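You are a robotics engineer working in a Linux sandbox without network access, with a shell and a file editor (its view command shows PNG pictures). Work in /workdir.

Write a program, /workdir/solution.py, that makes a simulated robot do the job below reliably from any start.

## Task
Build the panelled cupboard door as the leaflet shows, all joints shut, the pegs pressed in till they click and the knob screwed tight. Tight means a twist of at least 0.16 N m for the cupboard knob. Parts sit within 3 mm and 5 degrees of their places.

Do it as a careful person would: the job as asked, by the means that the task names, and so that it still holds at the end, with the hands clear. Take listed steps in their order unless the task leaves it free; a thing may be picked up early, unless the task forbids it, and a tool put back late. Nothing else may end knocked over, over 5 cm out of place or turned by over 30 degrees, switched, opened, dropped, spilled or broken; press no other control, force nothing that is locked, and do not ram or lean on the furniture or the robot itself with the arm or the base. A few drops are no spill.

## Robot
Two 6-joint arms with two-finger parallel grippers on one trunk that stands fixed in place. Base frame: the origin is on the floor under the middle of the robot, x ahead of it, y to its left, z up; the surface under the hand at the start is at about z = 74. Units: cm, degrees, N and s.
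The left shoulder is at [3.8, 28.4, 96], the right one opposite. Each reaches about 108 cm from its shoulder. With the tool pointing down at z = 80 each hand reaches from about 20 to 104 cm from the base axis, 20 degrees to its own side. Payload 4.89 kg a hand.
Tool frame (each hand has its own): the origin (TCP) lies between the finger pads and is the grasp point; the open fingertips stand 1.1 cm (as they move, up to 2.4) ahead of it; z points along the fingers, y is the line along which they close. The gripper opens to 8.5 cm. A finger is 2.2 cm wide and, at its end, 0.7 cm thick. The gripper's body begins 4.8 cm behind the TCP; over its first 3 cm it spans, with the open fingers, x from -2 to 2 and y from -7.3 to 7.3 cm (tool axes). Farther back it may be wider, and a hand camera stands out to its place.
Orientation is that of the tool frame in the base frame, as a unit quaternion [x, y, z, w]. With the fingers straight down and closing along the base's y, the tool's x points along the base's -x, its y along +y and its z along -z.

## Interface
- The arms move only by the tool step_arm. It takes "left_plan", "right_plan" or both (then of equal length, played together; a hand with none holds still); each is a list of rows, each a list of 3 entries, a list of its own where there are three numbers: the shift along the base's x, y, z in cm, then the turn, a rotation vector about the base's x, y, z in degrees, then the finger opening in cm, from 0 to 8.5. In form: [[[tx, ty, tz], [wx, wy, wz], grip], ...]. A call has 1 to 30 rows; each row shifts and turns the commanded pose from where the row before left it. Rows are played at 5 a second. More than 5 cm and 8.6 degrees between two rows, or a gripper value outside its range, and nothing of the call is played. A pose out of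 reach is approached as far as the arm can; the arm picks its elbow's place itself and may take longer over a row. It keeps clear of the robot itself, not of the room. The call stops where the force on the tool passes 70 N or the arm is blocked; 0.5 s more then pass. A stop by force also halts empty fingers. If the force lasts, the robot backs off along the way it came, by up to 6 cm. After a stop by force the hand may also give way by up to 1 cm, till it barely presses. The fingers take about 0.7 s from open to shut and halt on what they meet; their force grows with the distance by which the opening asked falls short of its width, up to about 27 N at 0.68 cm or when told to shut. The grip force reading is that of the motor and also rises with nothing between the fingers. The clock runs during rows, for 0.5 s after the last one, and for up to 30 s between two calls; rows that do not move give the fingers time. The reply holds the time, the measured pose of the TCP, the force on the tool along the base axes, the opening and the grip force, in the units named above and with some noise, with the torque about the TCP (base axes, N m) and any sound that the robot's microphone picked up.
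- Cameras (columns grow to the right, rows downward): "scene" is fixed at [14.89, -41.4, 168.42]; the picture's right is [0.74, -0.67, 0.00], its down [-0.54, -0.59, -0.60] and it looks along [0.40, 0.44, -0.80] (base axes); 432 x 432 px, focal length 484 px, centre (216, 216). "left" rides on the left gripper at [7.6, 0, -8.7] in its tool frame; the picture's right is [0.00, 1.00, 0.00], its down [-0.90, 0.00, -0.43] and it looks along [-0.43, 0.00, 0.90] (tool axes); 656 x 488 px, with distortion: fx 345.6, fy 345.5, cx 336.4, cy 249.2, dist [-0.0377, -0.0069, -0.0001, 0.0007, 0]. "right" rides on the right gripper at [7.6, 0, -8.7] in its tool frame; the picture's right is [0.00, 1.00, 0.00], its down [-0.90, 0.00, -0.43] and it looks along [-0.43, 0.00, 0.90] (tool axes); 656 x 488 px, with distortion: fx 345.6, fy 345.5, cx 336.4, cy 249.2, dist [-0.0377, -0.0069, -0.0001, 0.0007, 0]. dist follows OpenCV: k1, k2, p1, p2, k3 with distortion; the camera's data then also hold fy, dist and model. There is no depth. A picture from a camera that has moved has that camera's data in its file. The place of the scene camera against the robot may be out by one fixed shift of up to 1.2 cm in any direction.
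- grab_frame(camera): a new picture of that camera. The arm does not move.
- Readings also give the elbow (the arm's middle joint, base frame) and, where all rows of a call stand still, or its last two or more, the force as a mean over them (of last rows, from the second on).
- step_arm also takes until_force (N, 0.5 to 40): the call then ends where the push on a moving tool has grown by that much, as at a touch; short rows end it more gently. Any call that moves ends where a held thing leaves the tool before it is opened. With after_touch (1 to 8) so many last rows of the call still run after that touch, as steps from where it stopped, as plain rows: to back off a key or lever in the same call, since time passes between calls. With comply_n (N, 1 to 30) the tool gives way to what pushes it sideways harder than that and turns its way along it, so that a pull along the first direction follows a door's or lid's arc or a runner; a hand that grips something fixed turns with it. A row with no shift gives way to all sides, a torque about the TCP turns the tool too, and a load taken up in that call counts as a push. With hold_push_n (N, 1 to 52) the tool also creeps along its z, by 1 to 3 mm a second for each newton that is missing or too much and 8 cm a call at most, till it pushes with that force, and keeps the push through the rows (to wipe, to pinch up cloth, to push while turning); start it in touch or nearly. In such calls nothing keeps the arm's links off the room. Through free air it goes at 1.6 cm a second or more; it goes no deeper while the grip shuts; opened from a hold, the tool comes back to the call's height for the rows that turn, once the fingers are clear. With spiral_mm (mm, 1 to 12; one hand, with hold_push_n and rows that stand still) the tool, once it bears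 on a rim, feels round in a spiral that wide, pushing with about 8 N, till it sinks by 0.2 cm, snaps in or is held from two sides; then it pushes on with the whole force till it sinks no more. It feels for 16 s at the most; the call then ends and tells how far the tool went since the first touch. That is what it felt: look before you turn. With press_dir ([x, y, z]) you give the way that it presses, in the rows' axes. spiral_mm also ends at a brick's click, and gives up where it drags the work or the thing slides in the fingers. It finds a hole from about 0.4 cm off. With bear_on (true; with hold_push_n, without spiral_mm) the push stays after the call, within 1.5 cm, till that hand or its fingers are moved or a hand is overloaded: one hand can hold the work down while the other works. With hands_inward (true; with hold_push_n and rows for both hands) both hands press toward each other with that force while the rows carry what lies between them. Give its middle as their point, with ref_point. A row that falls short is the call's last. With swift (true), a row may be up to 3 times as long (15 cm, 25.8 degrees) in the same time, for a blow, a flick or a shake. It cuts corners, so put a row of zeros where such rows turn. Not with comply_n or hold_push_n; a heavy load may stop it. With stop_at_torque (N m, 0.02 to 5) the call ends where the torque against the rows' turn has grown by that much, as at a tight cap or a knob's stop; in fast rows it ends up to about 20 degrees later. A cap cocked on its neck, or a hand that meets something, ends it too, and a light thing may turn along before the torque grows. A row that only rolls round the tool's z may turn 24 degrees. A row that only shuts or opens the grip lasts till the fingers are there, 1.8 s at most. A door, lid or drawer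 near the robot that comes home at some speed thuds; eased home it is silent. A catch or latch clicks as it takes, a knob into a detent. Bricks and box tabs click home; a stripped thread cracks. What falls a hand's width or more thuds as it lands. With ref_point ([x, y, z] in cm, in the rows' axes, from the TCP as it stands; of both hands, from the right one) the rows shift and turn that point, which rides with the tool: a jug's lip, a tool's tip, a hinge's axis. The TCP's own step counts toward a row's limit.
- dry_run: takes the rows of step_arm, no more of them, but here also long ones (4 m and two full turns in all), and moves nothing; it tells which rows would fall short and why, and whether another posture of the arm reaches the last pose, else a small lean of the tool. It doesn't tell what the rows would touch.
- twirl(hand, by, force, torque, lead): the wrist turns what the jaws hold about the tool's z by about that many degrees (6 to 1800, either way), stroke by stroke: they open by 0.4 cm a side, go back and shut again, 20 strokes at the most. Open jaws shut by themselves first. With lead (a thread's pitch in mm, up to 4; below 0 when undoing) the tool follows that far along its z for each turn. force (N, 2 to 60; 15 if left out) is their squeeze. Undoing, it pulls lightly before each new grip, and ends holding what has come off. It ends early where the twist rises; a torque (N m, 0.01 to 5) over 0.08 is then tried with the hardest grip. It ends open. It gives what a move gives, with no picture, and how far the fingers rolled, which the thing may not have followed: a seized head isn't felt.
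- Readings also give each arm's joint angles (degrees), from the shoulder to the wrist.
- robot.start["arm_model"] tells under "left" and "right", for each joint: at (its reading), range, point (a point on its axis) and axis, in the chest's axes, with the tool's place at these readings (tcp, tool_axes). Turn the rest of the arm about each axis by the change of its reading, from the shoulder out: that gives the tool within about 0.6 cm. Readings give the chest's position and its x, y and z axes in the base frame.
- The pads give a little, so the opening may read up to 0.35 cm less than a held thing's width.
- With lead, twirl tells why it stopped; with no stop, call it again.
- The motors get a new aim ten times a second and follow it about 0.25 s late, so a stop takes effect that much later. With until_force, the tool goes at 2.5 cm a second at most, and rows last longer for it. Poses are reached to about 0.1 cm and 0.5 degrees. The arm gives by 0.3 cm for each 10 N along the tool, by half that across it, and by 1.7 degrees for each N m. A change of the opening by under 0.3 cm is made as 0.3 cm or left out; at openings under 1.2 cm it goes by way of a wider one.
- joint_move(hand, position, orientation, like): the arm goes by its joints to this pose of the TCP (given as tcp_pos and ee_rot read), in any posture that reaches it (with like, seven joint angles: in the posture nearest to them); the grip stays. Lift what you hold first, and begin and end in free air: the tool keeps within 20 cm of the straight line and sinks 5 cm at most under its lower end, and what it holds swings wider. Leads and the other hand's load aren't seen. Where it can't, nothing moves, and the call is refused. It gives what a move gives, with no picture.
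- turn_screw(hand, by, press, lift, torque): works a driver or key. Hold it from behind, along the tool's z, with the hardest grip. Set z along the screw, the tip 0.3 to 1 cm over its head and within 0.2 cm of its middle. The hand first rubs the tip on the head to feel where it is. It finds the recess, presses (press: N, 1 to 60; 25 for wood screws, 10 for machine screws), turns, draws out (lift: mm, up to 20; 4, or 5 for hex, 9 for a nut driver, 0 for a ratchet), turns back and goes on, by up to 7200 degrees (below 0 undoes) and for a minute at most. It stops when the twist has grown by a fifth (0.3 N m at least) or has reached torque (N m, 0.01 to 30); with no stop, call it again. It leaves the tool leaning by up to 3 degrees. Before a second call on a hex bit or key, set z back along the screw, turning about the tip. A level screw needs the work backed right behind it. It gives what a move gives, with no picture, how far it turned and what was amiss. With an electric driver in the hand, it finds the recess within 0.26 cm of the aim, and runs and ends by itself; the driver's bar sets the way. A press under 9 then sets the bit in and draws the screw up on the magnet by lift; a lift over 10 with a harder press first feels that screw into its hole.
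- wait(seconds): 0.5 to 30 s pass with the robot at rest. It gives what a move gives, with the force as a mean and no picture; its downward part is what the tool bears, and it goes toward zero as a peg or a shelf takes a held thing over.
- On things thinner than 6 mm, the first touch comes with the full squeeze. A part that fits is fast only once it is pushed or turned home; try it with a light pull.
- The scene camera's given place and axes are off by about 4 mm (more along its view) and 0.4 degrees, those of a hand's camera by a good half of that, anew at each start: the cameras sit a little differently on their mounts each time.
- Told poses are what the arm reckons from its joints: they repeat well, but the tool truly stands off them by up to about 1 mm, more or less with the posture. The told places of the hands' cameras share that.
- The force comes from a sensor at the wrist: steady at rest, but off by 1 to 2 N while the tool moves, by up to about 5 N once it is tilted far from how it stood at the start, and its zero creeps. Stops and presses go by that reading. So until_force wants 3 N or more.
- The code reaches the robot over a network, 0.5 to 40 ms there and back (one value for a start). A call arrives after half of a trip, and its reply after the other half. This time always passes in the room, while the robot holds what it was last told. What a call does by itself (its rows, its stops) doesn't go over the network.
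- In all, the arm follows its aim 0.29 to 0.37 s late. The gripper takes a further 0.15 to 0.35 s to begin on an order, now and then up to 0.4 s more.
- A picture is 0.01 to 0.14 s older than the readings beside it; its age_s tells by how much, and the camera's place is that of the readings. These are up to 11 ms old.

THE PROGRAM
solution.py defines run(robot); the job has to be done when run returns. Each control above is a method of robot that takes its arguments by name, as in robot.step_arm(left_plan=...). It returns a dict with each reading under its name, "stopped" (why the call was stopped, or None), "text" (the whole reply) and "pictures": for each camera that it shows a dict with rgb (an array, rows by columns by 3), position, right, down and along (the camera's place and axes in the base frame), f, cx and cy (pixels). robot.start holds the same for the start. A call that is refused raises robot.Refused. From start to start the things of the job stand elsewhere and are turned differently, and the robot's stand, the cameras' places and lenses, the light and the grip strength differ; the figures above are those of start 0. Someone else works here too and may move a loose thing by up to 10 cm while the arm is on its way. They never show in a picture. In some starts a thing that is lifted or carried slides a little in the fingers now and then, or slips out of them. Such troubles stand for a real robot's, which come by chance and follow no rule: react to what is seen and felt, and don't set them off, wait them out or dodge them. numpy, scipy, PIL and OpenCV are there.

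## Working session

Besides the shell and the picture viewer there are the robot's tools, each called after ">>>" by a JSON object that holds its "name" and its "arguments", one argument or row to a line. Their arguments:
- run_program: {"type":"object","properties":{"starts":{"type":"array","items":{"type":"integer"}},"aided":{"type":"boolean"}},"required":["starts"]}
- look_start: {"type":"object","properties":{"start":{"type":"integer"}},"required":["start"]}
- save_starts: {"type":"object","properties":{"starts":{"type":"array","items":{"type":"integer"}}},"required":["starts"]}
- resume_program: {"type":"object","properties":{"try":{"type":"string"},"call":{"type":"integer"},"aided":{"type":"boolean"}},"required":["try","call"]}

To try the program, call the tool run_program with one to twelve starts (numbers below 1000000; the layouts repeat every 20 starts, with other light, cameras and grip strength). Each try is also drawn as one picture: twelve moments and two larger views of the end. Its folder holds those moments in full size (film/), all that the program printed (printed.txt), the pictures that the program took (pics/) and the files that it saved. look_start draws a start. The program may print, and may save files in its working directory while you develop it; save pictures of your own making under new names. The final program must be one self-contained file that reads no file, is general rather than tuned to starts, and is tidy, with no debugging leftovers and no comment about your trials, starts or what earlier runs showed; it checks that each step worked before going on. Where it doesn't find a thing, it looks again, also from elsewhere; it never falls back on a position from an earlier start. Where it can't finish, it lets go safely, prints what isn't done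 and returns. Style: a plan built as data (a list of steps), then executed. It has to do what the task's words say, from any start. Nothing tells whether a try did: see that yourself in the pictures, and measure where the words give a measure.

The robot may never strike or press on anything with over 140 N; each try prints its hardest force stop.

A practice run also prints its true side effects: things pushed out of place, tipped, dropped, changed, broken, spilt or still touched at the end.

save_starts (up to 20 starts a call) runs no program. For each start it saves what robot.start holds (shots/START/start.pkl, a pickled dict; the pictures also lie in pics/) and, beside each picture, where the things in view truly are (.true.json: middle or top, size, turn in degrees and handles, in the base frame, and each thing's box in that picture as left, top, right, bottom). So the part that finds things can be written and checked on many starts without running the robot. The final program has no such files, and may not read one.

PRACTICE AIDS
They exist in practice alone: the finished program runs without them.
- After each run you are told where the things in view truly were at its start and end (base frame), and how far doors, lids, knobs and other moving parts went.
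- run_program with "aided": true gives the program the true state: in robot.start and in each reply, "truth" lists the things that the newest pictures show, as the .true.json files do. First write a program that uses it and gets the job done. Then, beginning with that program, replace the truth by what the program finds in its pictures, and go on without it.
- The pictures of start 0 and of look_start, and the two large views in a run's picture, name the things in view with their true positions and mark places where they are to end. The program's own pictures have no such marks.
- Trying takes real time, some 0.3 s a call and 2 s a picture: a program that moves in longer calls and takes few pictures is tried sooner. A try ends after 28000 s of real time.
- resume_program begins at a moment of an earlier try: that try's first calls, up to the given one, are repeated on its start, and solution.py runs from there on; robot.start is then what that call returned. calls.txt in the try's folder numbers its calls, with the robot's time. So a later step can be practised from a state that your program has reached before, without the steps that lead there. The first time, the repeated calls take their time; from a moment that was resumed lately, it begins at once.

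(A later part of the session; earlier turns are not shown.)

```bash
cd /workdir && cat src/30_find.py src/35_fit.py
```

```text
def grid(xs, ys, z):
    x, y = np.meshgrid(xs, ys, indexing='ij')
    return np.dstack([x, y, np.full(x.shape, z)])


class Chart:
    """The views' colours on a level plane, seen from above: the median over the views that show a cell."""

    def __init__(self, views, bounds, height, cell=.4):
        self.cell = cell
        self.points = grid(np.arange(*bounds[0], cell), np.arange(*bounds[1], cell), TABLE + height)
        layers, shown = map(np.array, zip(*(view.sample(view.tint, self.points) for view in views)))
        layers = np.sort(np.where(shown[..., None], layers, 9), 0)
        count = shown.sum(0)[None, ..., None]
        self.tint = sum(np.take_along_axis(layers, np.maximum(count - k, 0) // 2, 0)[0] for k in (0, 1)) / 2
        self.shown = shown.any(0).astype(np.float32)

    def like(self, colour, spread=(.28, .07, .07)):
        return np.exp(-.5 * (((self.tint - colour) / spread) ** 2).sum(-1)).astype(np.float32) * self.shown

    def match(self, kind, likeness, yaws=range(0, 180, 5), prior=0):
        """The pose at which the kind's outline best encloses alike cells and no more, and its score up to 1."""
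        reach = int((np.hypot(*kind.half) + 1.6) / self.cell)
        steps = np.arange(-reach, reach + 1) * self.cell
        best = (-9, None)
        for yaw in yaws:
            distance = outside(kind, grid(steps, steps, 0) @ turn(yaw))
            means = []
            for kernel in (np.clip(.5 - distance / self.cell, 0, 1), (distance > .5) & (distance < 1.6)):
                kernel = (kernel / kernel.sum()).astype(np.float32)
                total, seen = (cv2.filter2D(layer, -1, kernel, borderType=cv2.BORDER_CONSTANT) for layer in (likeness, self.shown))
                means.append(total / np.maximum(seen, .6))
            score = means[0] - means[1] + prior
            peak = np.unravel_index(score.argmax(), score.shape)
            if score[peak] > best[0]:
                best = (float(score[peak]), np.append(self.points[peak][:2], yaw))
        return best


def outside(kind, local):
    """How far points lie outside the kind's plan; negative inside."""
    x, y = abs(local[..., 0]), abs(local[..., 1])
    if kind.symmetry == ROUND:
        return np.hypot(x, y) - kind.half[0]
    return np.min([np.maximum(x - box[0], y - box[1]) for box in kind.boxes], 0)


def find_batten(views):
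    """The pale bar that runs across the table with the white leaflet right behind it."""
    chart = Chart(views, ((50, 115), (-50, 50)), 1.8, 1 / 3)
    white = ((chart.tint[..., 0] > .4) & (chart.tint[..., 1:].sum(-1) < 0)).astype(np.float32)
    backed = cv2.blur(np.roll(white, -12, 0) - np.roll(white, 6, 0), (100, 3))
    score, pose = chart.match(BATTEN, chart.like(BATTEN.colour, (.35, .07, .08)), range(84, 97, 2), .4 * backed)
    return pose if score > .4 else None


def find_table(views, batten):
    """The table top's bounds, ((front, back), (right, left)), measured outward from the batten."""
    chart = Chart(views, ((batten[0] - 50, batten[0] + 35), (batten[1] - 65, batten[1] + 65)), 0, .5)
    wooden = chart.tint[..., 1:].sum(-1) > .1
    bare = (chart.like((0, 0, 0), (.3, .04, .05)) - .35) * chart.shown * ~wooden
    x, y = chart.points[:, 0, 0] - batten[0], chart.points[0, :, 1] - batten[1]

    def edge(profile, at, way):
        order = np.flatnonzero(at * way > 0)[::way]
        return at[order[np.cumsum(profile[order]).argmax()]]

    sides = [edge(bare[(x > -30) & (x < 15)].sum(0), y, way) for way in (-1, 1)]
    flanks = (y > sides[0]) & (y < sides[1]) & (abs(y) > 30)
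    return np.array([[edge(bare[:, flanks].sum(1), x, way) for way in (-1, 1)], sides]) + batten[:2, None]


def find_leaflet(views, batten):
    """The corners of the wedge that the leaflet fills, from the white strip at its foot behind the batten."""
    chart = Chart(views, ((batten[0] + 3.5, batten[0] + 5.5), (batten[1] - 45, batten[1] + 45)), 2, .5)
    white = ((chart.tint[..., 0] > .4) * chart.shown).mean(0)
    middle = chart.points[0, np.convolve(white, np.ones(84), 'same').argmax(), 1]
    profile = ((1, 0), (3, 2), (20.5, 27), (22, 27), (22, 0))
    return np.array([(batten[0] + x, middle + y, TABLE + z) for x, z in profile for y in (-22, 22)])


BLOOM = .035  # how far beyond its true place a bright edge shows


def outline(kind):
    """Points on the kind's level edges, and at each the way in which the picture should turn darker."""
    points, ways = [], []
    for *half, bottom, top in kind.boxes:
        for axis, sign, z in itertools.product((0, 1), (1, -1), (bottom, top)):
            run = half[1 - axis] - .3
            way = np.eye(3)[axis] * sign
            for along in np.linspace(-run, run, int(run * 4) + 2):
                points.append(way * half[axis] + np.eye(3)[1 - axis] * along + (0, 0, z))
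                ways.append(way)
    for *centre, radius in kind.holes:
        for way in (turn(angle)[:, 0] for angle in range(0, 360, 20)):
            points.append(centre + way * radius)
            ways.append(-way)
    return np.array(points), np.array(ways)


def covered(points, eye, things):
    """Which points lie in or behind one of the things, given as (kind, pose)."""
    hidden = np.zeros(len(points), bool)
    for kind, pose in things:
        start = to_local(pose, points)
        ray = to_local(pose, eye) - start + 1e-9
        for x, y, bottom, top in kind.boxes:
            cuts = (np.array([(-x, -y, bottom - .01), (x, y, top + .01)])[:, None] - start) / ray
            hidden |= np.maximum(cuts.min(0).max(1), 0) < cuts.max(0).min(1)
    return hidden


class Edges:
    """How sharply one view turns darker across a part's expected edges, where no other part lies before or behind."""

    def __init__(self, view, kind, pose, others, span):
        self.view = view
        local, ways = outline(kind)
        local = local + ways * BLOOM
        points, across = to_world(pose, local), ways @ turn(pose[2]).T
        self.pixel = np.linalg.norm(points.mean(0) - view.position) / view.focal[0]
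        self.steps = np.arange(-int(span / self.pixel) * 2 - 8, int(span / self.pixel) * 2 + 9) * self.pixel / 2
        values, shown = view.sample(view.red, points[:, None] + across[:, None] * self.steps[:, None])
        beside = points + across * .15 + np.outer(local[:, 2] > 0, (0, 0, .03))
        sight = beside - view.position
        depth = np.minimum(np.where((sight * across).sum(1) < 0, .3, 1.05), local[:, 2])
        backdrop = beside - sight * (depth / sight[:, 2])[:, None]
        keep = (shown[:, abs(self.steps) < 3 * self.pixel].all(1) & ~covered(beside, view.position, [(kind, pose)])
                & ~covered(backdrop, view.position, others))
        drop = -np.gradient(values, axis=1) * 2 / (values + 15)
        self.strength = (np.tanh(np.maximum(drop, 0) / .15) * shown)[keep]
        self.local, self.ways, self.points, self.across = local[keep], ways[keep], points[keep], across[keep]

    def score(self, moves):
        """The summed strength for each small move (dx, dy, dyaw) of the part in its own axes."""
        lever = np.radians(self.local[:, 0] * self.ways[:, 1] - self.local[:, 1] * self.ways[:, 0])
        shift = moves @ np.column_stack([self.ways[:, :2], lever]).T
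        index = np.clip(np.rint((shift - self.steps[0]) * 2 / self.pixel), 0, len(self.steps) - 1).astype(int)
        return self.strength[np.arange(len(self.local)), index].sum(1)

    def lock(self):
        """Notes where in the picture the nearest real edge runs, and how clear it is."""
        near = self.strength * np.exp(-.5 * (self.steps / self.pixel / 2.5) ** 2)
        peak = self.steps[near.argmax(1)]
        mass = (self.strength * (abs(self.steps - peak[:, None]) < 2.1 * self.pixel)) ** 3 + 1e-12
        shift = mass @ self.steps / mass.sum(1)
        self.weight = near.max(1)
        self.found = self.view.project(self.points + self.across * shift[:, None])
        tangent = self.view.project(self.points + np.cross(self.across, (0, 0, .05))) - self.view.project(self.points)
        self.normal = tangent[:, ::-1] * (1, -1) / np.linalg.norm(tangent, axis=1, keepdims=True)

    def misfit(self, pose):
        """In pixels, for each point."""
        return ((self.view.project(to_world(pose, self.local)) - self.found) * self.normal).sum(1)

    def cost(self, pose):
        return np.arctan(self.misfit(pose) / 1.4) * self.weight


def edges_in(views, kind, pose, others, span):
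    return [e for e in (Edges(view, kind, pose, others, span) for view in views) if len(e.local) > 12]


def fit(kind, pose, views, others=(), span=.8):
    """Refines a pose by the part's edges. Gives it with the share of the shown edge points that agree: the
    lesser of that on its long sides and that on its ends and holes."""
    edges = edges_in(views, kind, pose, others, 2 * span)
    if not edges:
        return pose, 0
    steps = np.linspace(-span, span, 17)
    moves = corners(steps, steps, np.degrees(steps[::2] / np.hypot(*kind.half)))
    pose = compose(pose, moves[sum(e.score(moves) for e in edges).argmax()])
    for _ in range(3):
        edges = edges_in(views, kind, pose, others, 0)
        if not edges:
            return pose, 0
        for e in edges:
            e.lock()
        start = pose
        pose = least_squares(lambda p: np.concatenate([e.cost(p) for e in edges] + [(p - start) * .5]), start).x
    agrees = np.concatenate([(abs(e.misfit(pose)) < 1.7) & (e.weight > .2) for e in edges])
    on_side = np.concatenate([abs(e.ways[:, 1]) == 1 for e in edges])
    return pose, min(agrees[group].sum() / (group.sum() + 4) for group in (on_side, ~on_side))


def calibrate(views, things):
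    """The camera's true mount, from views of resting things with the wrist turned all round; None where
    the views do not agree on it."""
    mount, poses = np.zeros(6), np.array([pose for _, pose in things])

    def cost(values, soft):
        for view in views:
            view.set_mount(values[:6])
        now = values[6:].reshape(-1, 3)
        errors = [e.misfit(now[i]) * e.weight / 3 if soft else e.cost(now[i]) for i, e in edges]
        return np.concatenate(errors + [values[:6] * 3, (now - poses).ravel() * .1])

    for first in (True, False, False):
        edges, agreeing = [], set()
        for (i, (kind, _)), view in itertools.product(enumerate(things), views):
            others = things[:i] + things[i + 1:]
            pose, share = fit(kind, poses[i], [view], others, .9 if first else .2)
            for e in edges_in([view], kind, pose, others, 0):
                if share > .45 and len(e.local) > 60:
                    e.lock()
                    edges.append((i, e))
                    if np.linalg.norm((pose - poses[i])[:2]) < .08:
                        agreeing.add(view)
        values = least_squares(cost, np.append(mount, poses), args=(first,)).x
        cost(values, first)
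        mount, poses = values[:6], values[6:].reshape(-1, 3)
    return mount if len(agreeing) >= .7 * len(views) else None


KNOB_PROFILE = np.array([(1.1, 3.2), (1.47, 2.8), (1.35, 1.6), (.9, 0)])  # radius, height


def knob_scores(views, places):
    """For each place, how evenly a standing knob shows there: two sharp rings, an outline darker than the table
    and a greyer top."""
    ways = np.array([turn(angle)[:, 0] for angle in range(0, 360, 24)])
    total, count = np.zeros((2, len(places), len(ways)))
    for view in views:
        light = np.minimum(view.tint[..., 0], .5)
        warmth = np.minimum(cv2.GaussianBlur(view.tint[..., 1] + view.tint[..., 2], (0, 0), 1.5), .05)
        seen = np.flatnonzero(view.sample(light, places + (0, 0, 2.8))[1])

        def drop(image, first, second):
            return view.sample(image, first)[0] - view.sample(image, second)[0]

        for chunk in np.array_split(seen, len(seen) // 9000 + 1):
            feet, rays = places[chunk, None], places[chunk] - view.position
            slope = rays @ ways.T / (-rays[:, 2:] - 2.8)
            widest = KNOB_PROFILE[(KNOB_PROFILE[:, 0] + slope[..., None] * KNOB_PROFILE[:, 1]).argmax(-1)]
            rim = feet + ways * widest[..., :1] + widest[..., 1:] * (0, 0, 1)
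            pixel = ways * np.linalg.norm(rays, axis=1)[:, None, None] / view.focal[0]
            rings = [feet + ways * radius + (0, 0, height) for radius, height in KNOB_PROFILE[:2]]
            signs = [np.linalg.norm(drop(view.log, ring + pixel, ring - pixel), axis=-1) for ring in rings]
            signs += [drop(light, rim + ways * .3, rim - ways * .15), drop(warmth, rim + ways * .7, feet + ways * .8 + (0, 0, 3))]
            shown = view.sample(light, rim + ways * .3)[1]
            total[chunk] += np.tanh(np.array(signs) / .15).mean(0) * shown
            count[chunk] += shown
    scores = total / (count + .3)
    return scores.mean(1) - scores.std(1) / 2


def find_knob(views, bounds, things):
    """The best place for the knob within bounds and clear of the things, and its score up to 1."""
    for cell in (.25, .05):
        places = grid(np.arange(*bounds[0], cell), np.arange(*bounds[1], cell), TABLE).reshape(-1, 3)
        for kind, pose in things:
            places = places[outside(kind, to_local(pose, places)) > 1]
        if not len(places):
            return 0, None
        scores = knob_scores(views, places)
        best = places[scores.argmax(), :2]
        bounds = best[:, None] + (-.4, .4)
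    return scores.max(), np.append(best, 0)


def best_trace(view, lines, near, yaws):
    """Where near a place the picture best shows edges along some lines: a score up to 1 and the pose."""
    points, steps, found = [], [], []
    for a, b in (pair for line in lines for pair in zip(line, line[1:])):
        count = int(np.linalg.norm(b - a) / .3) + 1
        points += [a + (b - a) * (i + .5) / count for i in range(count)]
        steps += [np.cross(b - a, (0, 0, .07)) / np.linalg.norm((b - a)[:2])] * count
    places = grid(*(np.arange(-2, 2, .08) + near[:2, None]), TABLE).reshape(-1, 1, 3)
    for yaw in yaws:
        spots, across = places + points @ turn(yaw).T, steps @ turn(yaw).T
        scores = (view.change(spots, across) - view.change(spots, np.cross(across, (0, 0, 1)))).mean(1)
        found.append((scores.max(), np.append(places[scores.argmax(), 0, :2], yaw)))
    return max(found, key=lambda option: option[0])


def knob_attitude(view, near):
    """How the knob rests, by a picture taken straight above it: its kind, a score up to 1 and its pose."""
    top, head, bore, foot = ([turn(angle)[:, 0] * radius + (0, 0, height) for angle in range(0, 361, 20)]
                             for radius, height in (*KNOB_PROFILE[:2], (.3, 3.2), (.95, 3.2)))
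    flank = np.array([(1.6, 0, 2), (1.6, 1, 1.5), (.2, 1, 1.5), (0, 1.47, 1.5), (-1.2, 1.47, 1.5), (-1.6, 1.1, 1.5), (-1.6, 0, 2.4)])
    standing = UPENDED_KNOB, *best_trace(view, (bore, foot), near, (0,))
    if standing[1] < .36:
        standing = KNOB, *best_trace(view, (top, head), near, (0,))
    lying = LYING_KNOB, *best_trace(view, (flank, flank * (1, -1, 1)), near, range(0, 360, 8))
    return max(standing, lying, key=lambda option: option[1])


# A peg is (middle, axis from tip to head). Its outline has rows of (way along the axis, radius, direction in the
# picture), first for its two flanks, then for its head and its tapered tip.
PEG_OUTLINE = np.array([(along, .45, angle) for angle in (0, 180) for along in (-1.3, -.6, .1, .8, 1.5, 2)]
                       + [(2.15, .44, angle) for angle in (50, 90, 130)] + [(-2, .33, -20), (-2.15, .27, -90), (-2, .33, 200)])


def peg_edges(views, pegs):
    """For each peg and each point of its outline, how sharply the views change across it, up to 1."""
    middles, axes = pegs[:, None, 0], pegs[:, None, 1]
    along, radius, angle = PEG_OUTLINE.T[..., None]
    c, s = np.cos(np.radians(angle)), np.sin(np.radians(angle))
    total = count = 0
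    for view in views:
        rays = middles - view.position
        pixel = np.linalg.norm(rays, axis=-1, keepdims=True) / view.focal[0]
        side = unit(np.cross(axes, rays))
        ahead, squash = np.cross(unit(rays), side), (axes * unit(rays)).sum(-1, keepdims=True) ** 2
        points = middles + axes * along + radius * (c * side + s * squash * ahead) / np.sqrt(c * c + s * s * squash + 1e-4)
        across, onward = (view.change(points, way * pixel) for way in (c * side + s * ahead, c * ahead - s * side))
        shown = view.sample(view.red, points)[1]
        total, count = total + (across - .3 * onward) * shown, count + shown
    return total / (count + .3)


def peg_colour(views, points):
    tints, shown = map(np.array, zip(*(view.sample(view.tint, points) for view in views)))
    return (np.exp(-.5 * (((tints - (.55, .07, .2)) / (.45, .065, .085)) ** 2).sum(-1)) * shown).sum(0) / (shown.sum(0) + .3)


def peg_belief(views, pegs):
    """For each peg, how well its weakest side shows, with a share for its colour. The tip is often hidden."""
    *sides, tip = (part.mean(1) for part in np.split(peg_edges(views, pegs), (6, 12, 15), 1))
    return np.min([*sides, tip + .15], 0) + peg_colour(views, pegs[:, :1] + pegs[:, 1:] * [[-.8], [.5], [1.9]]).mean(1) / 3


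def tops(points, things, margin=0):
    """For each box of the things and each point, the level of the box's top if it lies under the point, else 0."""
    return np.array([top * (abs(to_local(pose, points)[:, :2]) < (x + margin, y + margin)).all(1)
                     for kind, pose in things for x, y, _, top in kind.boxes])


def resting_pegs(bounds, things):
    """Pegs that stand, lie or sit in a hole within bounds, on whatever is there; by attitude and place."""
    feet = grid(*(np.arange(low, high, .25) for low, high in bounds), TABLE).reshape(-1, 3)
    feet[:, 2] += tops(feet, things).max(0)
    attitudes = [(2.15, (0, 0, 1)), (.95, (0, 0, 1))] + [(.45, turn(yaw)[:, 0]) for yaw in range(0, 180, 15)]
    return [np.stack([feet + (0, 0, height), 0 * feet + axis], 1) for height, axis in attitudes]


def likely_pegs(views, bounds, things, known):
    """Yields the places that look most like a peg, the best first, away from the known places."""
    pegs = np.vstack([row[peg_colour(views, row[:, 0]) > .15] for row in resting_pegs(bounds, things)])
    beliefs = np.concatenate([peg_belief(views, part) for part in np.array_split(pegs, len(pegs) // 5000 + 1)])
    for place in known:
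        beliefs[np.linalg.norm(pegs[:, 0, :2] - place[:2], axis=1) < .8] = 0
    while len(pegs) and beliefs.max() > 0:
        place = pegs[beliefs.argmax(), 0] * (1, 1, 0)
        beliefs[np.linalg.norm(pegs[:, 0, :2] - place[:2], axis=1) < 2] = 0
        yield place


def fit_peg(views, bounds, things):
    """The peg that close views show best about some bounds: the belief in it, its tilt, its level and its pose."""
    pegs, random = np.vstack(resting_pegs(bounds, things)), np.random.default_rng(0)
    for spread in (.25, .15, .1, .06, .04, .02):
        pegs = np.repeat(pegs[np.argsort(peg_edges(views, pegs).mean(1))[-30:]], 50, 0)
        pegs += random.normal(0, spread, pegs.shape) * [[1], [.5]]
        pegs[::2, 1] *= np.where(pegs[::2, 1, 2:] < .6, -1, 1)
        pegs[:, 1] = unit(pegs[:, 1])
    middle, axis = best = pegs[peg_edges(views, pegs).mean(1).argmax()]
    tilt = np.degrees(np.arccos(axis[2]))
    tilt = 0 if tilt < 6.5 else 90 if abs(tilt - 90) < 10 else tilt
    lowest = middle[2] - peg_kind(tilt, 0).middle[2]
    levels = np.append(tops(middle + np.outer((-1.5, 0, 1.5), axis), things, .6), SOCKET * (tilt < 45))
    level = levels[abs(levels - lowest).argmin()]
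    belief = peg_belief(views, best[None])[0] - max(abs(level - lowest) - .3, 0) / 4
    return belief, tilt, level, np.append(middle[:2], np.degrees(np.arctan2(-axis[1], -axis[0])))


def groove_depth(view, pose, side, others):
    """How much darker the middle of a rail's side is than its upper lip; None where the view does not show it."""
    lip, slot = (to_world(pose, corners(np.linspace(-5, 5, 15), (2 * side,), zs)).reshape(15, -1, 3)
                 for zs in ((2, 2.2), (1.2, 1.4, 1.6)))
    light = np.log(view.rgb[..., 0] + 5)
    (upper, _), (lower, shown) = view.sample(light, lip), view.sample(light, slot)
    shown = shown.all(1) & ~covered(slot[:, 0] + turn(pose[2])[:, 1] * side * .1, view.position, others)
    return np.median((upper.mean(1) - lower.mean(1))[shown]) if shown.sum() > 5 else None


def paleness(views, pose):
    """Lower for the dark rail than for the end rails."""
    points = to_world(pose, corners(np.linspace(-5, 5, 11), (-1, 0, 1), (THICK,)))
    tints = np.vstack([values[shown] for values, shown in (view.sample(view.tint, points) for view in views)])
    return np.median(tints, 0) @ (.3, -.3, 1)


def stud_is_bare(view, pose):
    """Whether the knob stile's wood shows round the stud."""
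    points = to_world(pose, corners(STUD[0] + np.array([-.6, .6]), STUD[1] + np.array([-.6, .6]), (THICK,)))
    return np.median(view.sample(view.tint, points)[0][:, 1:].sum(1)) > .22


def brassiness(views, pose):
    """How much yellower a stile is at the stud's place than beside it."""
    levels = []
    for view in views:
        points = to_world(pose, [(STUD[0] + x, STUD[1], THICK + .6) for x in (0, -2, 2)])
        yellow, shown = view.sample(view.tint[..., 2] - view.tint[..., 1], points)
        if shown.all():
            levels.append(yellow[0] - yellow[1:].mean())
    return np.mean(levels or [0])
```

```bash
cd /workdir && cat src/40_arm.py src/50_bench.py
```

```text
# ---------------------------------------------------------------- the arms
# A tool pose is (x, y, z, yaw, lean). At yaw 0 the camera is on the robot's side of the fingers; a lean tips
# the fingers away from the camera, about the line along which they close.

def rotation(tool):
    c, s = np.cos(np.radians(tool[4])), np.sin(np.radians(tool[4]))
    return turn(tool[3]) @ np.array([[-c, 0, s], [0, 1, 0], [-s, 0, -c]])


def raised(tool, height):
    return tool + (0, 0, height, 0, 0)


@functools.lru_cache(None)
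def hand_spheres(opening):
    """Spheres (x, y, z, radius) in the tool frame that outline the fingers, their links, the camera and the body."""
    parts = [corners(np.linspace(-1.1, 1.1, 5), np.outer((1, -1), (opening / 2, opening / 2 + thick)).ravel(),
                     (fingertip(opening) - depth,))
             for depth, thick in ((0, .75), (.7, .98), (1.4, 1.23), (2.2, 1.5), (3, 2.1), (3.9, 2.7))]
    parts += [corners((-2, 0, 2), np.linspace(-7.3, 7.3, 15), (-4.8,)),
              corners(np.linspace(4, 11, 7), np.linspace(-3, 3, 6), (-7,)), corners((11,), (-3, 0, 3), (-10, -13))]
    return np.vstack([np.pad(np.vstack(parts), ((0, 0), (0, 1))), [(0, 0, z, 4.5) for z in (-9.5, -12, -16, -20)]])


class Posture:
    """How an arm stands at a tool pose: its stretch from the shoulder, its last joint's roll and its wrist."""

    def __init__(self, side, tool):
        axes, shoulder = rotation(tool), np.array([6, 42 * side, 96])
        wrist = tool[:3] - 24.2 * axes[:, 2]
        x, y, _ = wrist - shoulder
        heading = np.degrees(np.arctan2(y, x) + side * np.arcsin(13.4 / max(np.hypot(x, y), 14)))
        ahead, across, _ = turn(heading).T
        link = np.cross(axes[:, 2], across)
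        knuckle = wrist - 10 * link / np.linalg.norm(link)
        self.stretch = np.hypot((knuckle - shoulder) @ ahead, knuckle[2] - shoulder[2])
        self.roll = np.degrees(np.arctan2(-link @ axes[:, 1], -link @ axes[:, 0]))
        self.yaw = heading + self.roll + wrap(tool[3] - heading - self.roll)
        self.spheres = np.column_stack([[wrist, knuckle, knuckle + 13.4 * side * across], [6] * 3])
        self.possible = 20 < self.stretch < 81 and abs(self.roll) < 168 and side * tool[1] > -36


class Arm:
    def __init__(self, robot, name):
        self.robot, self.name, self.side = robot, name, SIDE[name]
        self.reply = robot.start
        self.opening = 8.5
        self.mount = np.zeros(6)
        self.clicks = 0
        self.rest = np.array([50, 52 * self.side, 104, 0, 0])

    def reading(self, name):
        return self.reply[f'{self.name}_{name}']

    @property
    def axes(self):
        return Rotation.from_quat(self.reading('ee_rot')).as_matrix()

    @property
    def tool(self):
        _, closing, pointing = self.axes.T
        yaw = np.degrees(np.arctan2(-closing[0], closing[1]))
        return np.array([*self.reading('tcp_pos'), yaw, np.degrees(np.arctan2(pointing @ turn(yaw)[:, 0], -pointing[2]))])

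    def call(self, control, **arguments):
        """Runs a control of the robot and gives the reason for which it stopped, if any."""
        try:
            self.reply = getattr(self.robot, control)(**arguments)
        except self.robot.Refused as refusal:
            raise Trouble(f'the robot refused {control}: {refusal}')
        self.clicks += bool(re.search('snap|click', str(self.reply.get('heard'))))
        return self.reply['stopped']

    def play(self, rows, **options):
        """Plays rows of (shift, turn). Tells whether they ended at the force that until_force asks for."""
        plan = [[list(map(float, shift)), list(map(float, twist)), float(self.opening)] for shift, twist in rows]
        for first in range(0, len(plan), 30):
            stopped = self.call('step_arm', **{f'{self.name}_plan': plan[first:first + 30]}, **options)
            if stopped and 'as much as was asked' in stopped:
                return True
            if stopped:
                raise Trouble(stopped)
        return False

    def line(self, start, goal, pace):
        """Tool poses a row apart from start to goal, turning the way round that the wrist allows."""
        start, goal = (np.array([*tool[:3], Posture(self.side, tool).yaw, tool[4]]) for tool in (start, goal))
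        count = max(np.linalg.norm((goal - start)[:3]) / pace, np.linalg.norm((goal - start)[3:]) / 7.5)
        return np.linspace(start, goal, int(count) + 2)

    def rows(self, goal, pace):
        line = self.line(self.tool, goal, pace)
        axes = Rotation.from_matrix([self.axes] + [rotation(tool) for tool in line[1:]])
        return list(zip(np.diff(line[:, :3], axis=0), (axes[1:] * axes[:-1].inv()).as_rotvec(degrees=True)))

    def move(self, goal, within=.5):
        """Goes straight to a tool pose through free air, and corrects what is left over."""
        for _ in range(3):
            self.play(self.rows(goal, 4 if self.opening else 3) + [STILL])
            miss = np.linalg.norm((self.tool - goal)[:3])
            if miss < within:
                return
        if miss > .5:
            raise Trouble(f'the {self.name} hand stays {miss:.1f} cm short of its aim')

    def rise(self):
        self.move(raised(self.tool, max(TABLE + 12 - self.tool[2], 0)))

    def touch(self, goal, force, pace=.5):
        """Feels its way toward a tool pose. Tells whether it met something."""
        return self.play(self.rows(goal, pace), until_force=force)

    def jaws(self, opening):
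        self.opening = opening
        self.play([STILL])

    def holds(self, width):
        return -.45 < self.reading('opening') - width < .3

    def view(self):
        picture = self.robot.grab_frame(camera=self.name)['pictures'][self.name]
        return View(picture, self.reading('opening'), self.mount)


# ---------------------------------------------------------------- what is known of the table

@dataclass(frozen=True)
class Grip:
    """A way to hold a thing: by which arm, where along it and how deep, how turned and how wide opened for it."""
    arm: Arm
    kind: Kind
    shift: float
    flip: float
    lean: float
    floor: float
    slack: float

    @property
    def opening(self):
        return self.kind.width + self.slack

    def tool(self, pose):
        c, s = np.cos(np.radians(self.lean)), np.sin(np.radians(self.lean))
        tip = fingertip(self.kind.width)
        x, y, yaw = compose(compose(pose, (self.shift, 0, self.flip)), ((.6 - tip) * s, 0, 0))
        return np.array([x, y, TABLE + self.floor + tip * c + 1.1 * abs(s), yaw, self.lean])


def rim(kind):
    """Points round a kind's plan, at the height of its foot."""
    return np.unique(outline(kind)[0][::3] * (1, 1, 0), axis=0) + (0, 0, kind.boxes[0][2])


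def alike(kind, pose):
    return [pose + (0, 0, angle) for angle in range(0, 360, kind.symmetry)]


class Bench:
    """The things on the table, and the room that they leave."""

    def __init__(self, robot):
        self.arms = [Arm(robot, name) for name in SIDE]
        self.active = self.arms[0]
        self.hinge, self.knob_stile = Thing('hinge stile', STILE), Thing('knob stile', STILE)
        self.batten, self.block, self.knob = Thing('batten', BATTEN), Thing('peg block', BLOCK), Thing('knob', KNOB)
        self.things = [self.batten, self.hinge, self.knob_stile, Thing('panel', PANEL), Thing('panel', PANEL), self.block,
                       Thing('dark rail', DARK_RAIL), Thing('end rail', RAIL), Thing('end rail', RAIL), self.knob]
        self.pegs = [Thing('peg', PEG, base=self.block, place=spot) for spot in PEG_SPOTS]
        self.table = self.leaflet = self.site = self.held = self.inspector = None
        self.surveys = self.block_yaw = 0
        self.done = set()

    @property
    def door(self):
        return compose(self.hinge.pose, (0, -2.2, -90)) if self.hinge.slot else self.site

    def loose(self):
        return [thing for thing in self.things if not (thing.slot or thing.base or thing in (self.batten, self.block))]

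    def built(self):
        return [thing for thing in self.things if thing.slot]

    def arms_near(self, thing):
        return sorted(self.arms, key=lambda arm: -arm.side * thing.pose[1])

    def lag(self, part, slot):
        """A part's pose against its slot, in the door's axes; the yaw as far as the part's symmetry tells."""
        off = relative(self.door, part.pose) - slot.place
        return np.append(off[:2], wrap(off[2], part.kind.symmetry))

    def solids(self, *skip):
        """The resting things, as (kind, pose)."""
        skip += self.held[:1] if self.held else ()
        return [(thing.kind, thing.pose) for thing in self.things + self.pegs if thing.pose is not None and thing not in skip]

    def clearance(self, spheres, solids):
        points = spheres[:, :3]
        gaps = [self.table[0, 1] + 3 - points[:, 0], (points @ self.leaflet.equations[:, :3].T + self.leaflet.equations[:, 3]).max(1)]
        for kind, pose in solids:
            local = abs(to_local(pose, points))
            gaps += [(local - (x, y, top)).max(1) for x, y, _, top in kind.boxes]
        return (np.min(gaps, 0) - spheres[:, 3]).min()

    def room(self, arm, tool, opening, solids, load=()):
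        """The least gap between the hand at a tool pose and all else; far below 0 where the arm cannot stand so."""
        posture = Posture(arm.side, tool)
        if not posture.possible:
            return -np.inf
        spheres = np.vstack([hand_spheres(opening), *load])
        spheres[:, :3] = spheres[:, :3] @ rotation(tool).T + tool[:3]
        return self.clearance(np.vstack([spheres, posture.spheres]), solids)

    def strain(self, arm, tool, opening, solids):
        """How awkward a tool pose is; infinite where it cannot be taken."""
        above = Posture(arm.side, raised(tool, HOVER))
        gap = self.room(arm, tool, opening, solids) if above.possible else -1
        if gap < .05:
            return np.inf
        return (6 * max(.8 - gap, 0) + max(above.stretch - 77, 0) + max(-arm.side * tool[1], 0) / 10
                + abs(above.roll) / 90 + max(tool[4] - 15, 0) / 5)

    def easiest(self, thing, grip, poses):
        """Of some poses of a thing, the easiest for a hand with that grip; None where it can take none."""
        solids = self.solids(thing)
        options = [(self.strain(grip.arm, grip.tool(pose), grip.opening, solids), pose) for pose in poses]
        return min([(np.inf, None)] + options, key=lambda option: option[0])[1]

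    def choose_grip(self, thing, start, goals, level=0, **limits):
        """The easiest grip that takes a thing from the start to one of the goals, which are given as (cost, pose)
        and lie a level above the table. Gives it with the poses at which it takes and leaves the thing, or None.
        Limits override those of the thing's kind."""
        kind, solids = replace(thing.kind, **limits), self.solids(thing)
        ends = [[(cost, pose) for cost, place in end for pose in alike(kind, place)] for end in ([(0, start)], goals)]
        options = itertools.product(self.arms, kind.shifts, (0, 180) if kind.symmetry == 360 else (0,),
                                    range(-kind.lean, kind.lean + 1, 5), kind.floors, (1.6, .8, RELEASE))
        grips = [Grip(arm, kind, *option) for arm, *option in options]

        def fuss(grip):
            return (abs(grip.lean) / 4 + abs(grip.shift) / 2 + 3 * (grip.floor - kind.floors[0]) + 1.5 / grip.slack ** 2
                    + 1.5 * (grip.arm is not self.active))

        best = np.inf, None
        for grip in sorted(grips, key=fuss):
            total, chosen = fuss(grip), []
            for end, height, opening in zip(ends, (0, level), (grip.opening, kind.width + RELEASE)):
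                least, where = best[0] - total, None
                for cost, pose in end:
                    if cost < least:
                        cost += self.strain(grip.arm, raised(grip.tool(pose), height), opening, solids)
                        if cost < least:
                            least, where = cost, pose
                if where is None:
                    break
                total += least
                chosen.append(where)
            else:
                best = total, (grip, *chosen)
        return best[1]

    def vantage(self, arm, pose, aim):
        """A clear tool pose, turned like the flat pose, that has it at the aim in the tool frame; None if there is none."""
        for lean in (0, 10, 20, -10):
            tool = np.array([*to_world(pose, (0, 0, 2)), pose[2], lean])
            tool[:3] -= rotation(tool) @ aim
            if self.room(arm, tool, 8.5, self.solids()) > 1:
                return tool

    def route(self, arm, goal, load):
        """Waypoints to a tool pose: straight, else by way of a height, else also backing off from the leaflet."""
        if self.leaflet is None:
            return [goal]
        up, over = (np.maximum(tool, (0, -999, TABLE + 12, -999, -999)) for tool in (arm.tool, goal))
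        backs = [np.minimum(tool, (self.batten.pose[0] - 22, 999, 999, 999, 999)) for tool in (up, over)]
        solids = self.solids()

        def gap(way):
            return min(1.2, *(self.room(arm, tool, arm.opening, solids, load)
                              for a, b in zip([arm.tool] + way, way) for tool in arm.line(a, b, 2)[1:]))

        return max([[goal], [up, over, goal], [up, *backs, over, goal]], key=gap)

    def lane(self, slot, part, margin):
        """The box that a part sweeps on its way into a slot, as (kind, pose)."""
        x, y = abs(turn(slot.place[2])[:2, :2]) @ part.kind.half
        return Kind(((x + slot.lane / 2 + margin, y + margin, 0, THICK),)), compose(self.door, (slot.place[0] - slot.lane / 2, slot.place[1], 0))

    def in_the_way(self, slot, part):
        box, pose = self.lane(slot, part, 2)
        return [thing for thing in self.loose()
                if thing is not part and outside(box, to_local(pose, to_world(thing.pose, rim(thing.kind)))).min() < 0]

    def free_spots(self, thing, near):
        """Places for a thing off the door's ground and clear of all else, as (cost, pose), the best first."""
        cells = grid(*(np.arange(low, high, .5) for low, high in self.table), TABLE)
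        ground = Kind(((17.5, 18, 0, 0),)), compose(self.door, (-17.5, 0, 0))
        low, high = self.leaflet.min_bound[:2], self.leaflet.max_bound[:2]
        gaps = [outside(kind, to_local(pose, cells)) for kind, pose in self.solids(thing) + [ground]]
        gaps += [np.maximum(low - cells[..., :2], cells[..., :2] - high).max(-1) - 2,
                 np.minimum(cells[..., :2] - self.table[:, 0], self.table[:, 1] - cells[..., :2]).min(-1)]
        gaps = np.min(gaps, 0)
        centres = np.argwhere(gaps[::3, ::3] > thing.kind.half[1]) * 3
        spots = []
        for yaw in range(0, min(thing.kind.symmetry, 180), 15):
            index = np.rint(centres[:, None] + (rim(thing.kind) @ turn(yaw).T)[:, :2] * 2).astype(int)
            gap = gaps[tuple(np.clip(index, 0, np.array(gaps.shape) - 1).T)].min(0)
            places = cells[tuple(centres.T)][:, :2]
            costs = np.linalg.norm(places - near[:2], axis=1) / 8 + 2 * np.maximum(3 - gap, 0) + np.maximum(places[:, 0] - 75, 0) / 3
            spots += [(costs[i], np.append(places[i], yaw + flip)) for i in np.argsort(costs + 99 * (gap < 1))[:25:3]
                      for flip in range(0, thing.kind.symmetry, 180) if gap[i] >= 1]
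        return sorted(spots, key=lambda spot: spot[0])[:60]

    def choose_site(self):
        """Where along the batten to build: by the hinge stile if it lies there, and clear of the peg block."""
        face = compose(self.batten.pose, (0, .8, -90))
        lying = relative(face, self.hinge.pose)

        def cost(shift):
            x, y, _ = to_local(compose(face, (0, shift, 0)), to_world(self.block.pose, rim(BLOCK))).T
            gap = np.min([np.maximum(-27 - x, abs(y) - 15.5), np.maximum(-33.5 - x, abs(y) - 11.2)])
            return 10 * max(3 - gap, 0) + abs(shift - lying[1] * (lying[0] > -8)) / 2 + abs(shift) / 4

        self.site = compose(face, (0, min(np.arange(-4.5, 4.6, .1), key=cost), 0))
```

```bash
cd /workdir && cat src/60_handling.py
```

```text
# ---------------------------------------------------------------- looking and handling

class Workshop(Bench):
    """Looks at the things and moves them, one arm at a time while the other rests."""

    def travel(self, arm, goal, opening=None):
        if arm is not self.active:
            self.travel(self.active, self.active.rest)
            self.active = arm
        if opening is not None:
            arm.opening = opening
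        load = []
        if self.held:
            thing, grip, pose = self.held
            tool = grip.tool(pose)
            load = [np.pad((to_world(pose, rim(thing.kind)) - tool[:3]) @ rotation(tool), ((0, 0), (0, 1)))]
        for tool in self.route(arm, goal, load):
            if np.abs(wrap(tool - arm.tool)).max() > .6:
                arm.move(tool)
        if opening is not None and abs(arm.reading('opening') - opening) > .3:
            arm.jaws(opening)
        if self.held and not arm.holds(self.held[0].kind.width):
            raise Trouble(f'the {self.held[0].name} has left the fingers')

    def view(self, arm):
        view = arm.view()
        if self.table is None:
            view.set_tint(grid(np.arange(58, 86), np.arange(-40, 41), TABLE))
            return view
        bare = grid(*(np.arange(low, high) for low, high in self.table), TABLE).reshape(-1, 3)
        bare = bare[((bare < self.leaflet.min_bound) | (bare > self.leaflet.max_bound)).any(1)]
        view.set_tint(bare[~covered(bare, view.position, self.solids())])
        return view

    def measure(self, thing, views):
        """Where the views show a thing that is near its last place; None if they do not."""
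        if thing is self.knob:
            score, pose = find_knob(views, thing.pose[:2, None] + (-1.5, 1.5), [])
            return pose if score > (.28 if len(views) == 1 else .47) else None
        pose, share = fit(thing.kind, thing.pose, views, self.solids(thing))
        return pose if share > .3 else None

    def locate(self, arm, thing, views=None):
        """Updates a thing's place from a new picture, or from the given ones."""
        views = views or [self.view(arm)]
        pose = self.measure(thing, views)
        if pose is None:
            raise Trouble(f'the {thing.name} is not seen where it lay')
        thing.place = pose
        return views[0]

    def survey(self):
        """Looks over the whole table, each time from other places, and finds all that is not where it lay."""
        sway = np.array([(0, 0, 0, 0, 0), (-3, 4, -2, 10, 0), (1, -4, -4, -10, 0)][self.surveys % 3])
        self.surveys += 1
        self.inspector = None
        views = []
        for arm in sorted(self.arms, key=lambda arm: arm is not self.active):
            for x, y, z, lean in ((56, 11, 114, -10), (74, 11, 112, 0), (74, 42, 112, 0), (56, 42, 114, -10)):
                self.travel(arm, sway + (x, 4 + y * arm.side, z, 0, lean), 8.5)
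                views.append(self.view(arm))
        if self.site is None:
            self.find_fixtures(views)
        for view in views:
            view.hide(self.leaflet.points)
        for thing in self.things[1:]:
            if thing.place is not None and thing.base is None:
                thing.place = self.measure(thing, views)
        for kind, height, mark in ((STILE, 2.7, brassiness), (PANEL, 2, None), (BLOCK, 2, None), (RAIL, 2.4, paleness)):
            lost = [thing for thing in self.things if thing.place is None and thing.kind.boxes == kind.boxes]
            if lost:
                self.find_parts(views, lost, height, mark)
        if self.knob.place is None:
            score, pose = find_knob(views, self.table + (1, -1), self.solids())
            if score < .4:
                raise Trouble('the knob is not found')
            self.knob.place = pose

    def find_fixtures(self, views):
        batten = find_batten(views)
        if batten is None:
            raise Trouble('the batten is not found')
        self.batten.place = fit(BATTEN, batten, views)[0]
        self.table, self.leaflet = find_table(views, batten), ConvexHull(find_leaflet(views, batten))

    def find_parts(self, views, lost, height, mark):
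        """Finds parts of one shape, and tells them apart by a mark that rises from the first to the last."""
        kind = lost[-1].kind
        chart = Chart(views, self.table + (-2, 2), height)
        likeness = np.max([chart.like(thing.kind.colour) for thing in lost], 0)
        solids, poses = self.solids(), []
        for thing in lost:
            for taken, pose in solids:
                likeness *= outside(taken, to_local(pose, chart.points)) > .5
            score, pose = chart.match(kind, likeness, prior=-1. * (chart.points[..., 0] > self.table[0, 1] - 1.5))
            pose, share = max((fit(kind, pose + (0, 0, flip), views, solids) for flip in (0, 180)), key=lambda found: found[1])
            if score < .2 or share < .25:
                raise Trouble(f'a {thing.name} is not found')
            poses.append(pose)
            solids.append((kind, pose))
        if kind is BLOCK:
            poses[0][2] = self.block_yaw = self.block_yaw + wrap(poses[0][2] - self.block_yaw, 180)
        for thing, pose in zip(lost, sorted(poses, key=lambda pose: mark(views, pose)) if mark else poses):
            thing.place, thing.groove_seen = pose, False

    def unseat(self, part):
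        """Notes that a part no longer sits in the door."""
        self.done.discard(part.slot.name)
        part.slot = None
        if part is self.knob_stile:
            for inner in self.built():
                inner.place, inner.base = inner.pose, None

    def find_groove(self, rail):
        """Looks at an end rail's sides, and turns its pose so that the groove is on its +y side."""
        depths = {}
        for side, arm in itertools.product((1, -1), self.arms_near(rail)):
            tool = self.vantage(arm, rail.pose - (0, 0, 90 * side), (-3.5, 0, 7))
            if tool is None or side in depths or max(depths.values(), default=0) > .3:
                continue
            self.travel(arm, tool, 0)
            depth = groove_depth(self.locate(arm, rail), rail.pose, side, self.solids(rail))
            if depth is not None:
                depths[side] = depth
        if sum(side * (depth - .17) for side, depth in depths.items()) < 0:
            rail.place = rail.place + (0, 0, 180)
        rail.groove_seen = len(depths) == 2 or max(depths.values(), default=0) > .3

    def inspect(self, arm):
        """Looks at the door from above. Parts that are seen off their places count as not built in."""
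        tool = self.vantage(arm, compose(self.door, (-12, 0, 0)), (1.9, 0, 19))
        if tool is None:
            raise Trouble('the door cannot be looked at from above')
        self.travel(arm, tool, 8.5)
        views = [self.view(arm)]
        for part in self.built():
            if part.base is None:
                self.locate(arm, part, views)
        self.inspector = arm
        if self.knob.base and stud_is_bare(views[0], self.knob_stile.pose):
            self.knob.kind, self.knob.base, self.knob.place = KNOB, None, None
            self.done -= {'knob set', 'knob tight'}
            raise Trouble('the knob is not on its stud')
        for part in self.built():
            if (abs(self.lag(part, part.slot)) > (.3, .6, 4)).any():
                self.unseat(part)
        if self.built() == [self.hinge] and (abs(relative(self.site, self.door)) > (.5, 3, 2)).any():
            self.unseat(self.hinge)

    def approach(self, thing, grip, pose):
        """Hovers over a thing and looks at it anew. The poses are the thing's own or, where it is symmetric, alike."""
        turned = relative(thing.pose, pose)
        self.travel(grip.arm, raised(grip.tool(pose), HOVER), 8.5)
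        self.locate(grip.arm, thing.base or thing)
        return compose(thing.pose, turned)

    def grasp(self, thing, grip, pose):
        """From above a thing, comes down round it and closes the fingers."""
        arm = grip.arm
        arm.opening = grip.opening
        arm.move(raised(grip.tool(pose), HOVER - 1.5), .08)
        if arm.touch(grip.tool(pose), 6):
            raise Trouble(f'the fingers met something on their way down to the {thing.name}')
        self.held = thing, grip, None
        arm.jaws(0)
        if not arm.holds(thing.kind.width):
            raise Trouble(f'the fingers shut to {arm.reading("opening")} cm, which is not the {thing.name}')

    def lift(self, thing, grip, pose):
        pose = self.approach(thing, grip, pose)
        self.grasp(thing, grip, pose)
        self.held = thing, grip, pose
        grip.arm.move(raised(grip.tool(pose), HOVER))

    def lower(self, pose):
        """Lowers the held thing at a pose till it rests. Gives how far above the table's level that is."""
        _, grip, _ = self.held
        tool = grip.tool(pose)
        self.travel(grip.arm, raised(tool, HOVER))
        grip.arm.touch(raised(tool, 1), 5)
        for force in (4, 12):
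            grip.arm.touch(raised(tool, -.8), force, .2)
            if grip.arm.tool[2] - tool[2] < 1:
                break
        return grip.arm.tool[2] - tool[2]

    def let_go(self):
        (thing, grip, _), self.held = self.held, None
        grip.arm.jaws(max(grip.arm.reading('opening'), thing.kind.width + RELEASE))
        grip.arm.move(raised(grip.arm.tool, HOVER))

    def carry(self, thing, grip, start, goal):
        self.lift(thing, grip, start)
        if self.lower(goal) > 1:
            raise Trouble(f'something lies where the {thing.name} was to be set down')
        thing.place = goal
        self.let_go()
        self.locate(grip.arm, thing)

    def park(self, thing, onward=None, **limits):
        """Moves a thing off the door's ground; with an onward pose, to where one grip can take it on to that."""
        if thing is self.knob:
            self.right_knob()
        spots = self.free_spots(thing, thing.pose if onward is None else onward)
        if onward is not None:
            spots = list(itertools.islice((spot for spot in spots if self.choose_grip(thing, spot[1], [(0, onward)], **limits)), 16))
        choice = self.choose_grip(thing, thing.pose, spots)
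        if choice is None:
            raise Trouble(f'there is no way to move the {thing.name} aside')
        self.carry(thing, *choice)

    def way_to(self, thing, goal, **limits):
        """A grip that takes a thing to the goal, if need be after moving it or its nearest neighbour."""
        if not self.choose_grip(thing, thing.pose, [(0, thing.pose)]):
            others = [other for other in self.loose() if other is not thing]
            if others:
                self.park(min(others, key=lambda other: outside(other.kind, to_local(other.pose, to_world(thing.pose, rim(thing.kind)))).min()))
        if not self.choose_grip(thing, thing.pose, [(0, goal)], **limits):
            self.park(thing, goal, **limits)
        choice = self.choose_grip(thing, thing.pose, [(0, goal)], **limits)
        if choice is None:
            raise Trouble(f'no grip takes the {thing.name} to its place')
        return choice

    def look_down(self, thing):
        """A picture from straight above a thing."""
        for height, yaw, arm in itertools.product((8, 14), (0, 45, -45, 90, -90, 135, -135), self.arms_near(thing)):
            tool = self.vantage(arm, np.append(thing.pose[:2], yaw), (7, 0, height))
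            if tool is not None:
                self.travel(arm, tool, 8.5)
                return self.view(arm)
        raise Trouble(f'the {thing.name} cannot be looked at from above')

    def right_knob(self):
        """Looks how the knob rests, and turns it over till it stands on its foot."""
        knob = self.knob
        for _ in range(6):
            kind, score, pose = knob_attitude(self.look_down(knob), knob.pose)
            if score < .3:
                raise Trouble('the knob is not seen where it lay')
            knob.kind, knob.place = kind, pose
            if kind is KNOB:
                return
            self.tip_knob(KNOB if kind is LYING_KNOB else LYING_KNOB)
        raise Trouble('the knob does not stand up')

    def tip_knob(self, after):
        """Takes the knob with the tool leaning one way, and sets it down a quarter turn over, as the kind after.
        Where it lies badly for that, only moves it to where it lies well."""
        knob, kind = self.knob, self.knob.kind
        spots = [pose for near in (knob.pose, *corners((50, 65), (-40, -25, 25, 40), (0,)))
                 for _, spot in self.free_spots(knob, near)[:1] for pose in alike(KNOB, spot)]
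        takes = [Grip(arm, kind, kind.shifts[0], 0, 20, kind.floors[0], 1.6) for arm in self.arms_near(knob)]
        for take in takes:
            put = Grip(take.arm, after, 0, 0, take.lean - 90, kind.half[0] - take.shift - 1.25, RELEASE)
            start, goal = self.easiest(knob, take, alike(kind, knob.pose)), self.easiest(knob, put, spots)
            if start is not None and goal is not None:
                break
        else:
            good = [(0, spot) for spot in spots if any(self.easiest(knob, take, [spot]) is not None for take in takes)]
            choice = self.choose_grip(knob, knob.pose, good)
            if choice is None:
                raise Trouble('there is no room to turn the knob over')
            (take, start, goal), put = choice, choice[0]
        self.travel(take.arm, raised(take.tool(start), HOVER), take.opening)
        self.grasp(knob, take, start)
        take.arm.move(raised(take.tool(start), 2 * HOVER))
        self.held = knob, put, goal
        self.lower(goal)
        knob.place = goal
        self.let_go()

    def secure(self):
        """Puts back what is still held, or else sets it down on the spot; then lets go and lifts the hand."""
        arm = self.active
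        if self.held:
            thing, _, pose = self.held
            if pose is not None and arm.holds(thing.kind.width):
                try:
                    arm.rise()
                    self.lower(pose)
                except Trouble:
                    arm.touch(raised(arm.tool, TABLE - arm.tool[2]), 5)
            self.let_go()
        arm.rise()

    def take_stock(self):
        """After a trouble, frees the hand and looks where everything now is."""
        self.secure()
        self.survey()
        if self.hinge.slot:
            self.inspect(self.active)
```

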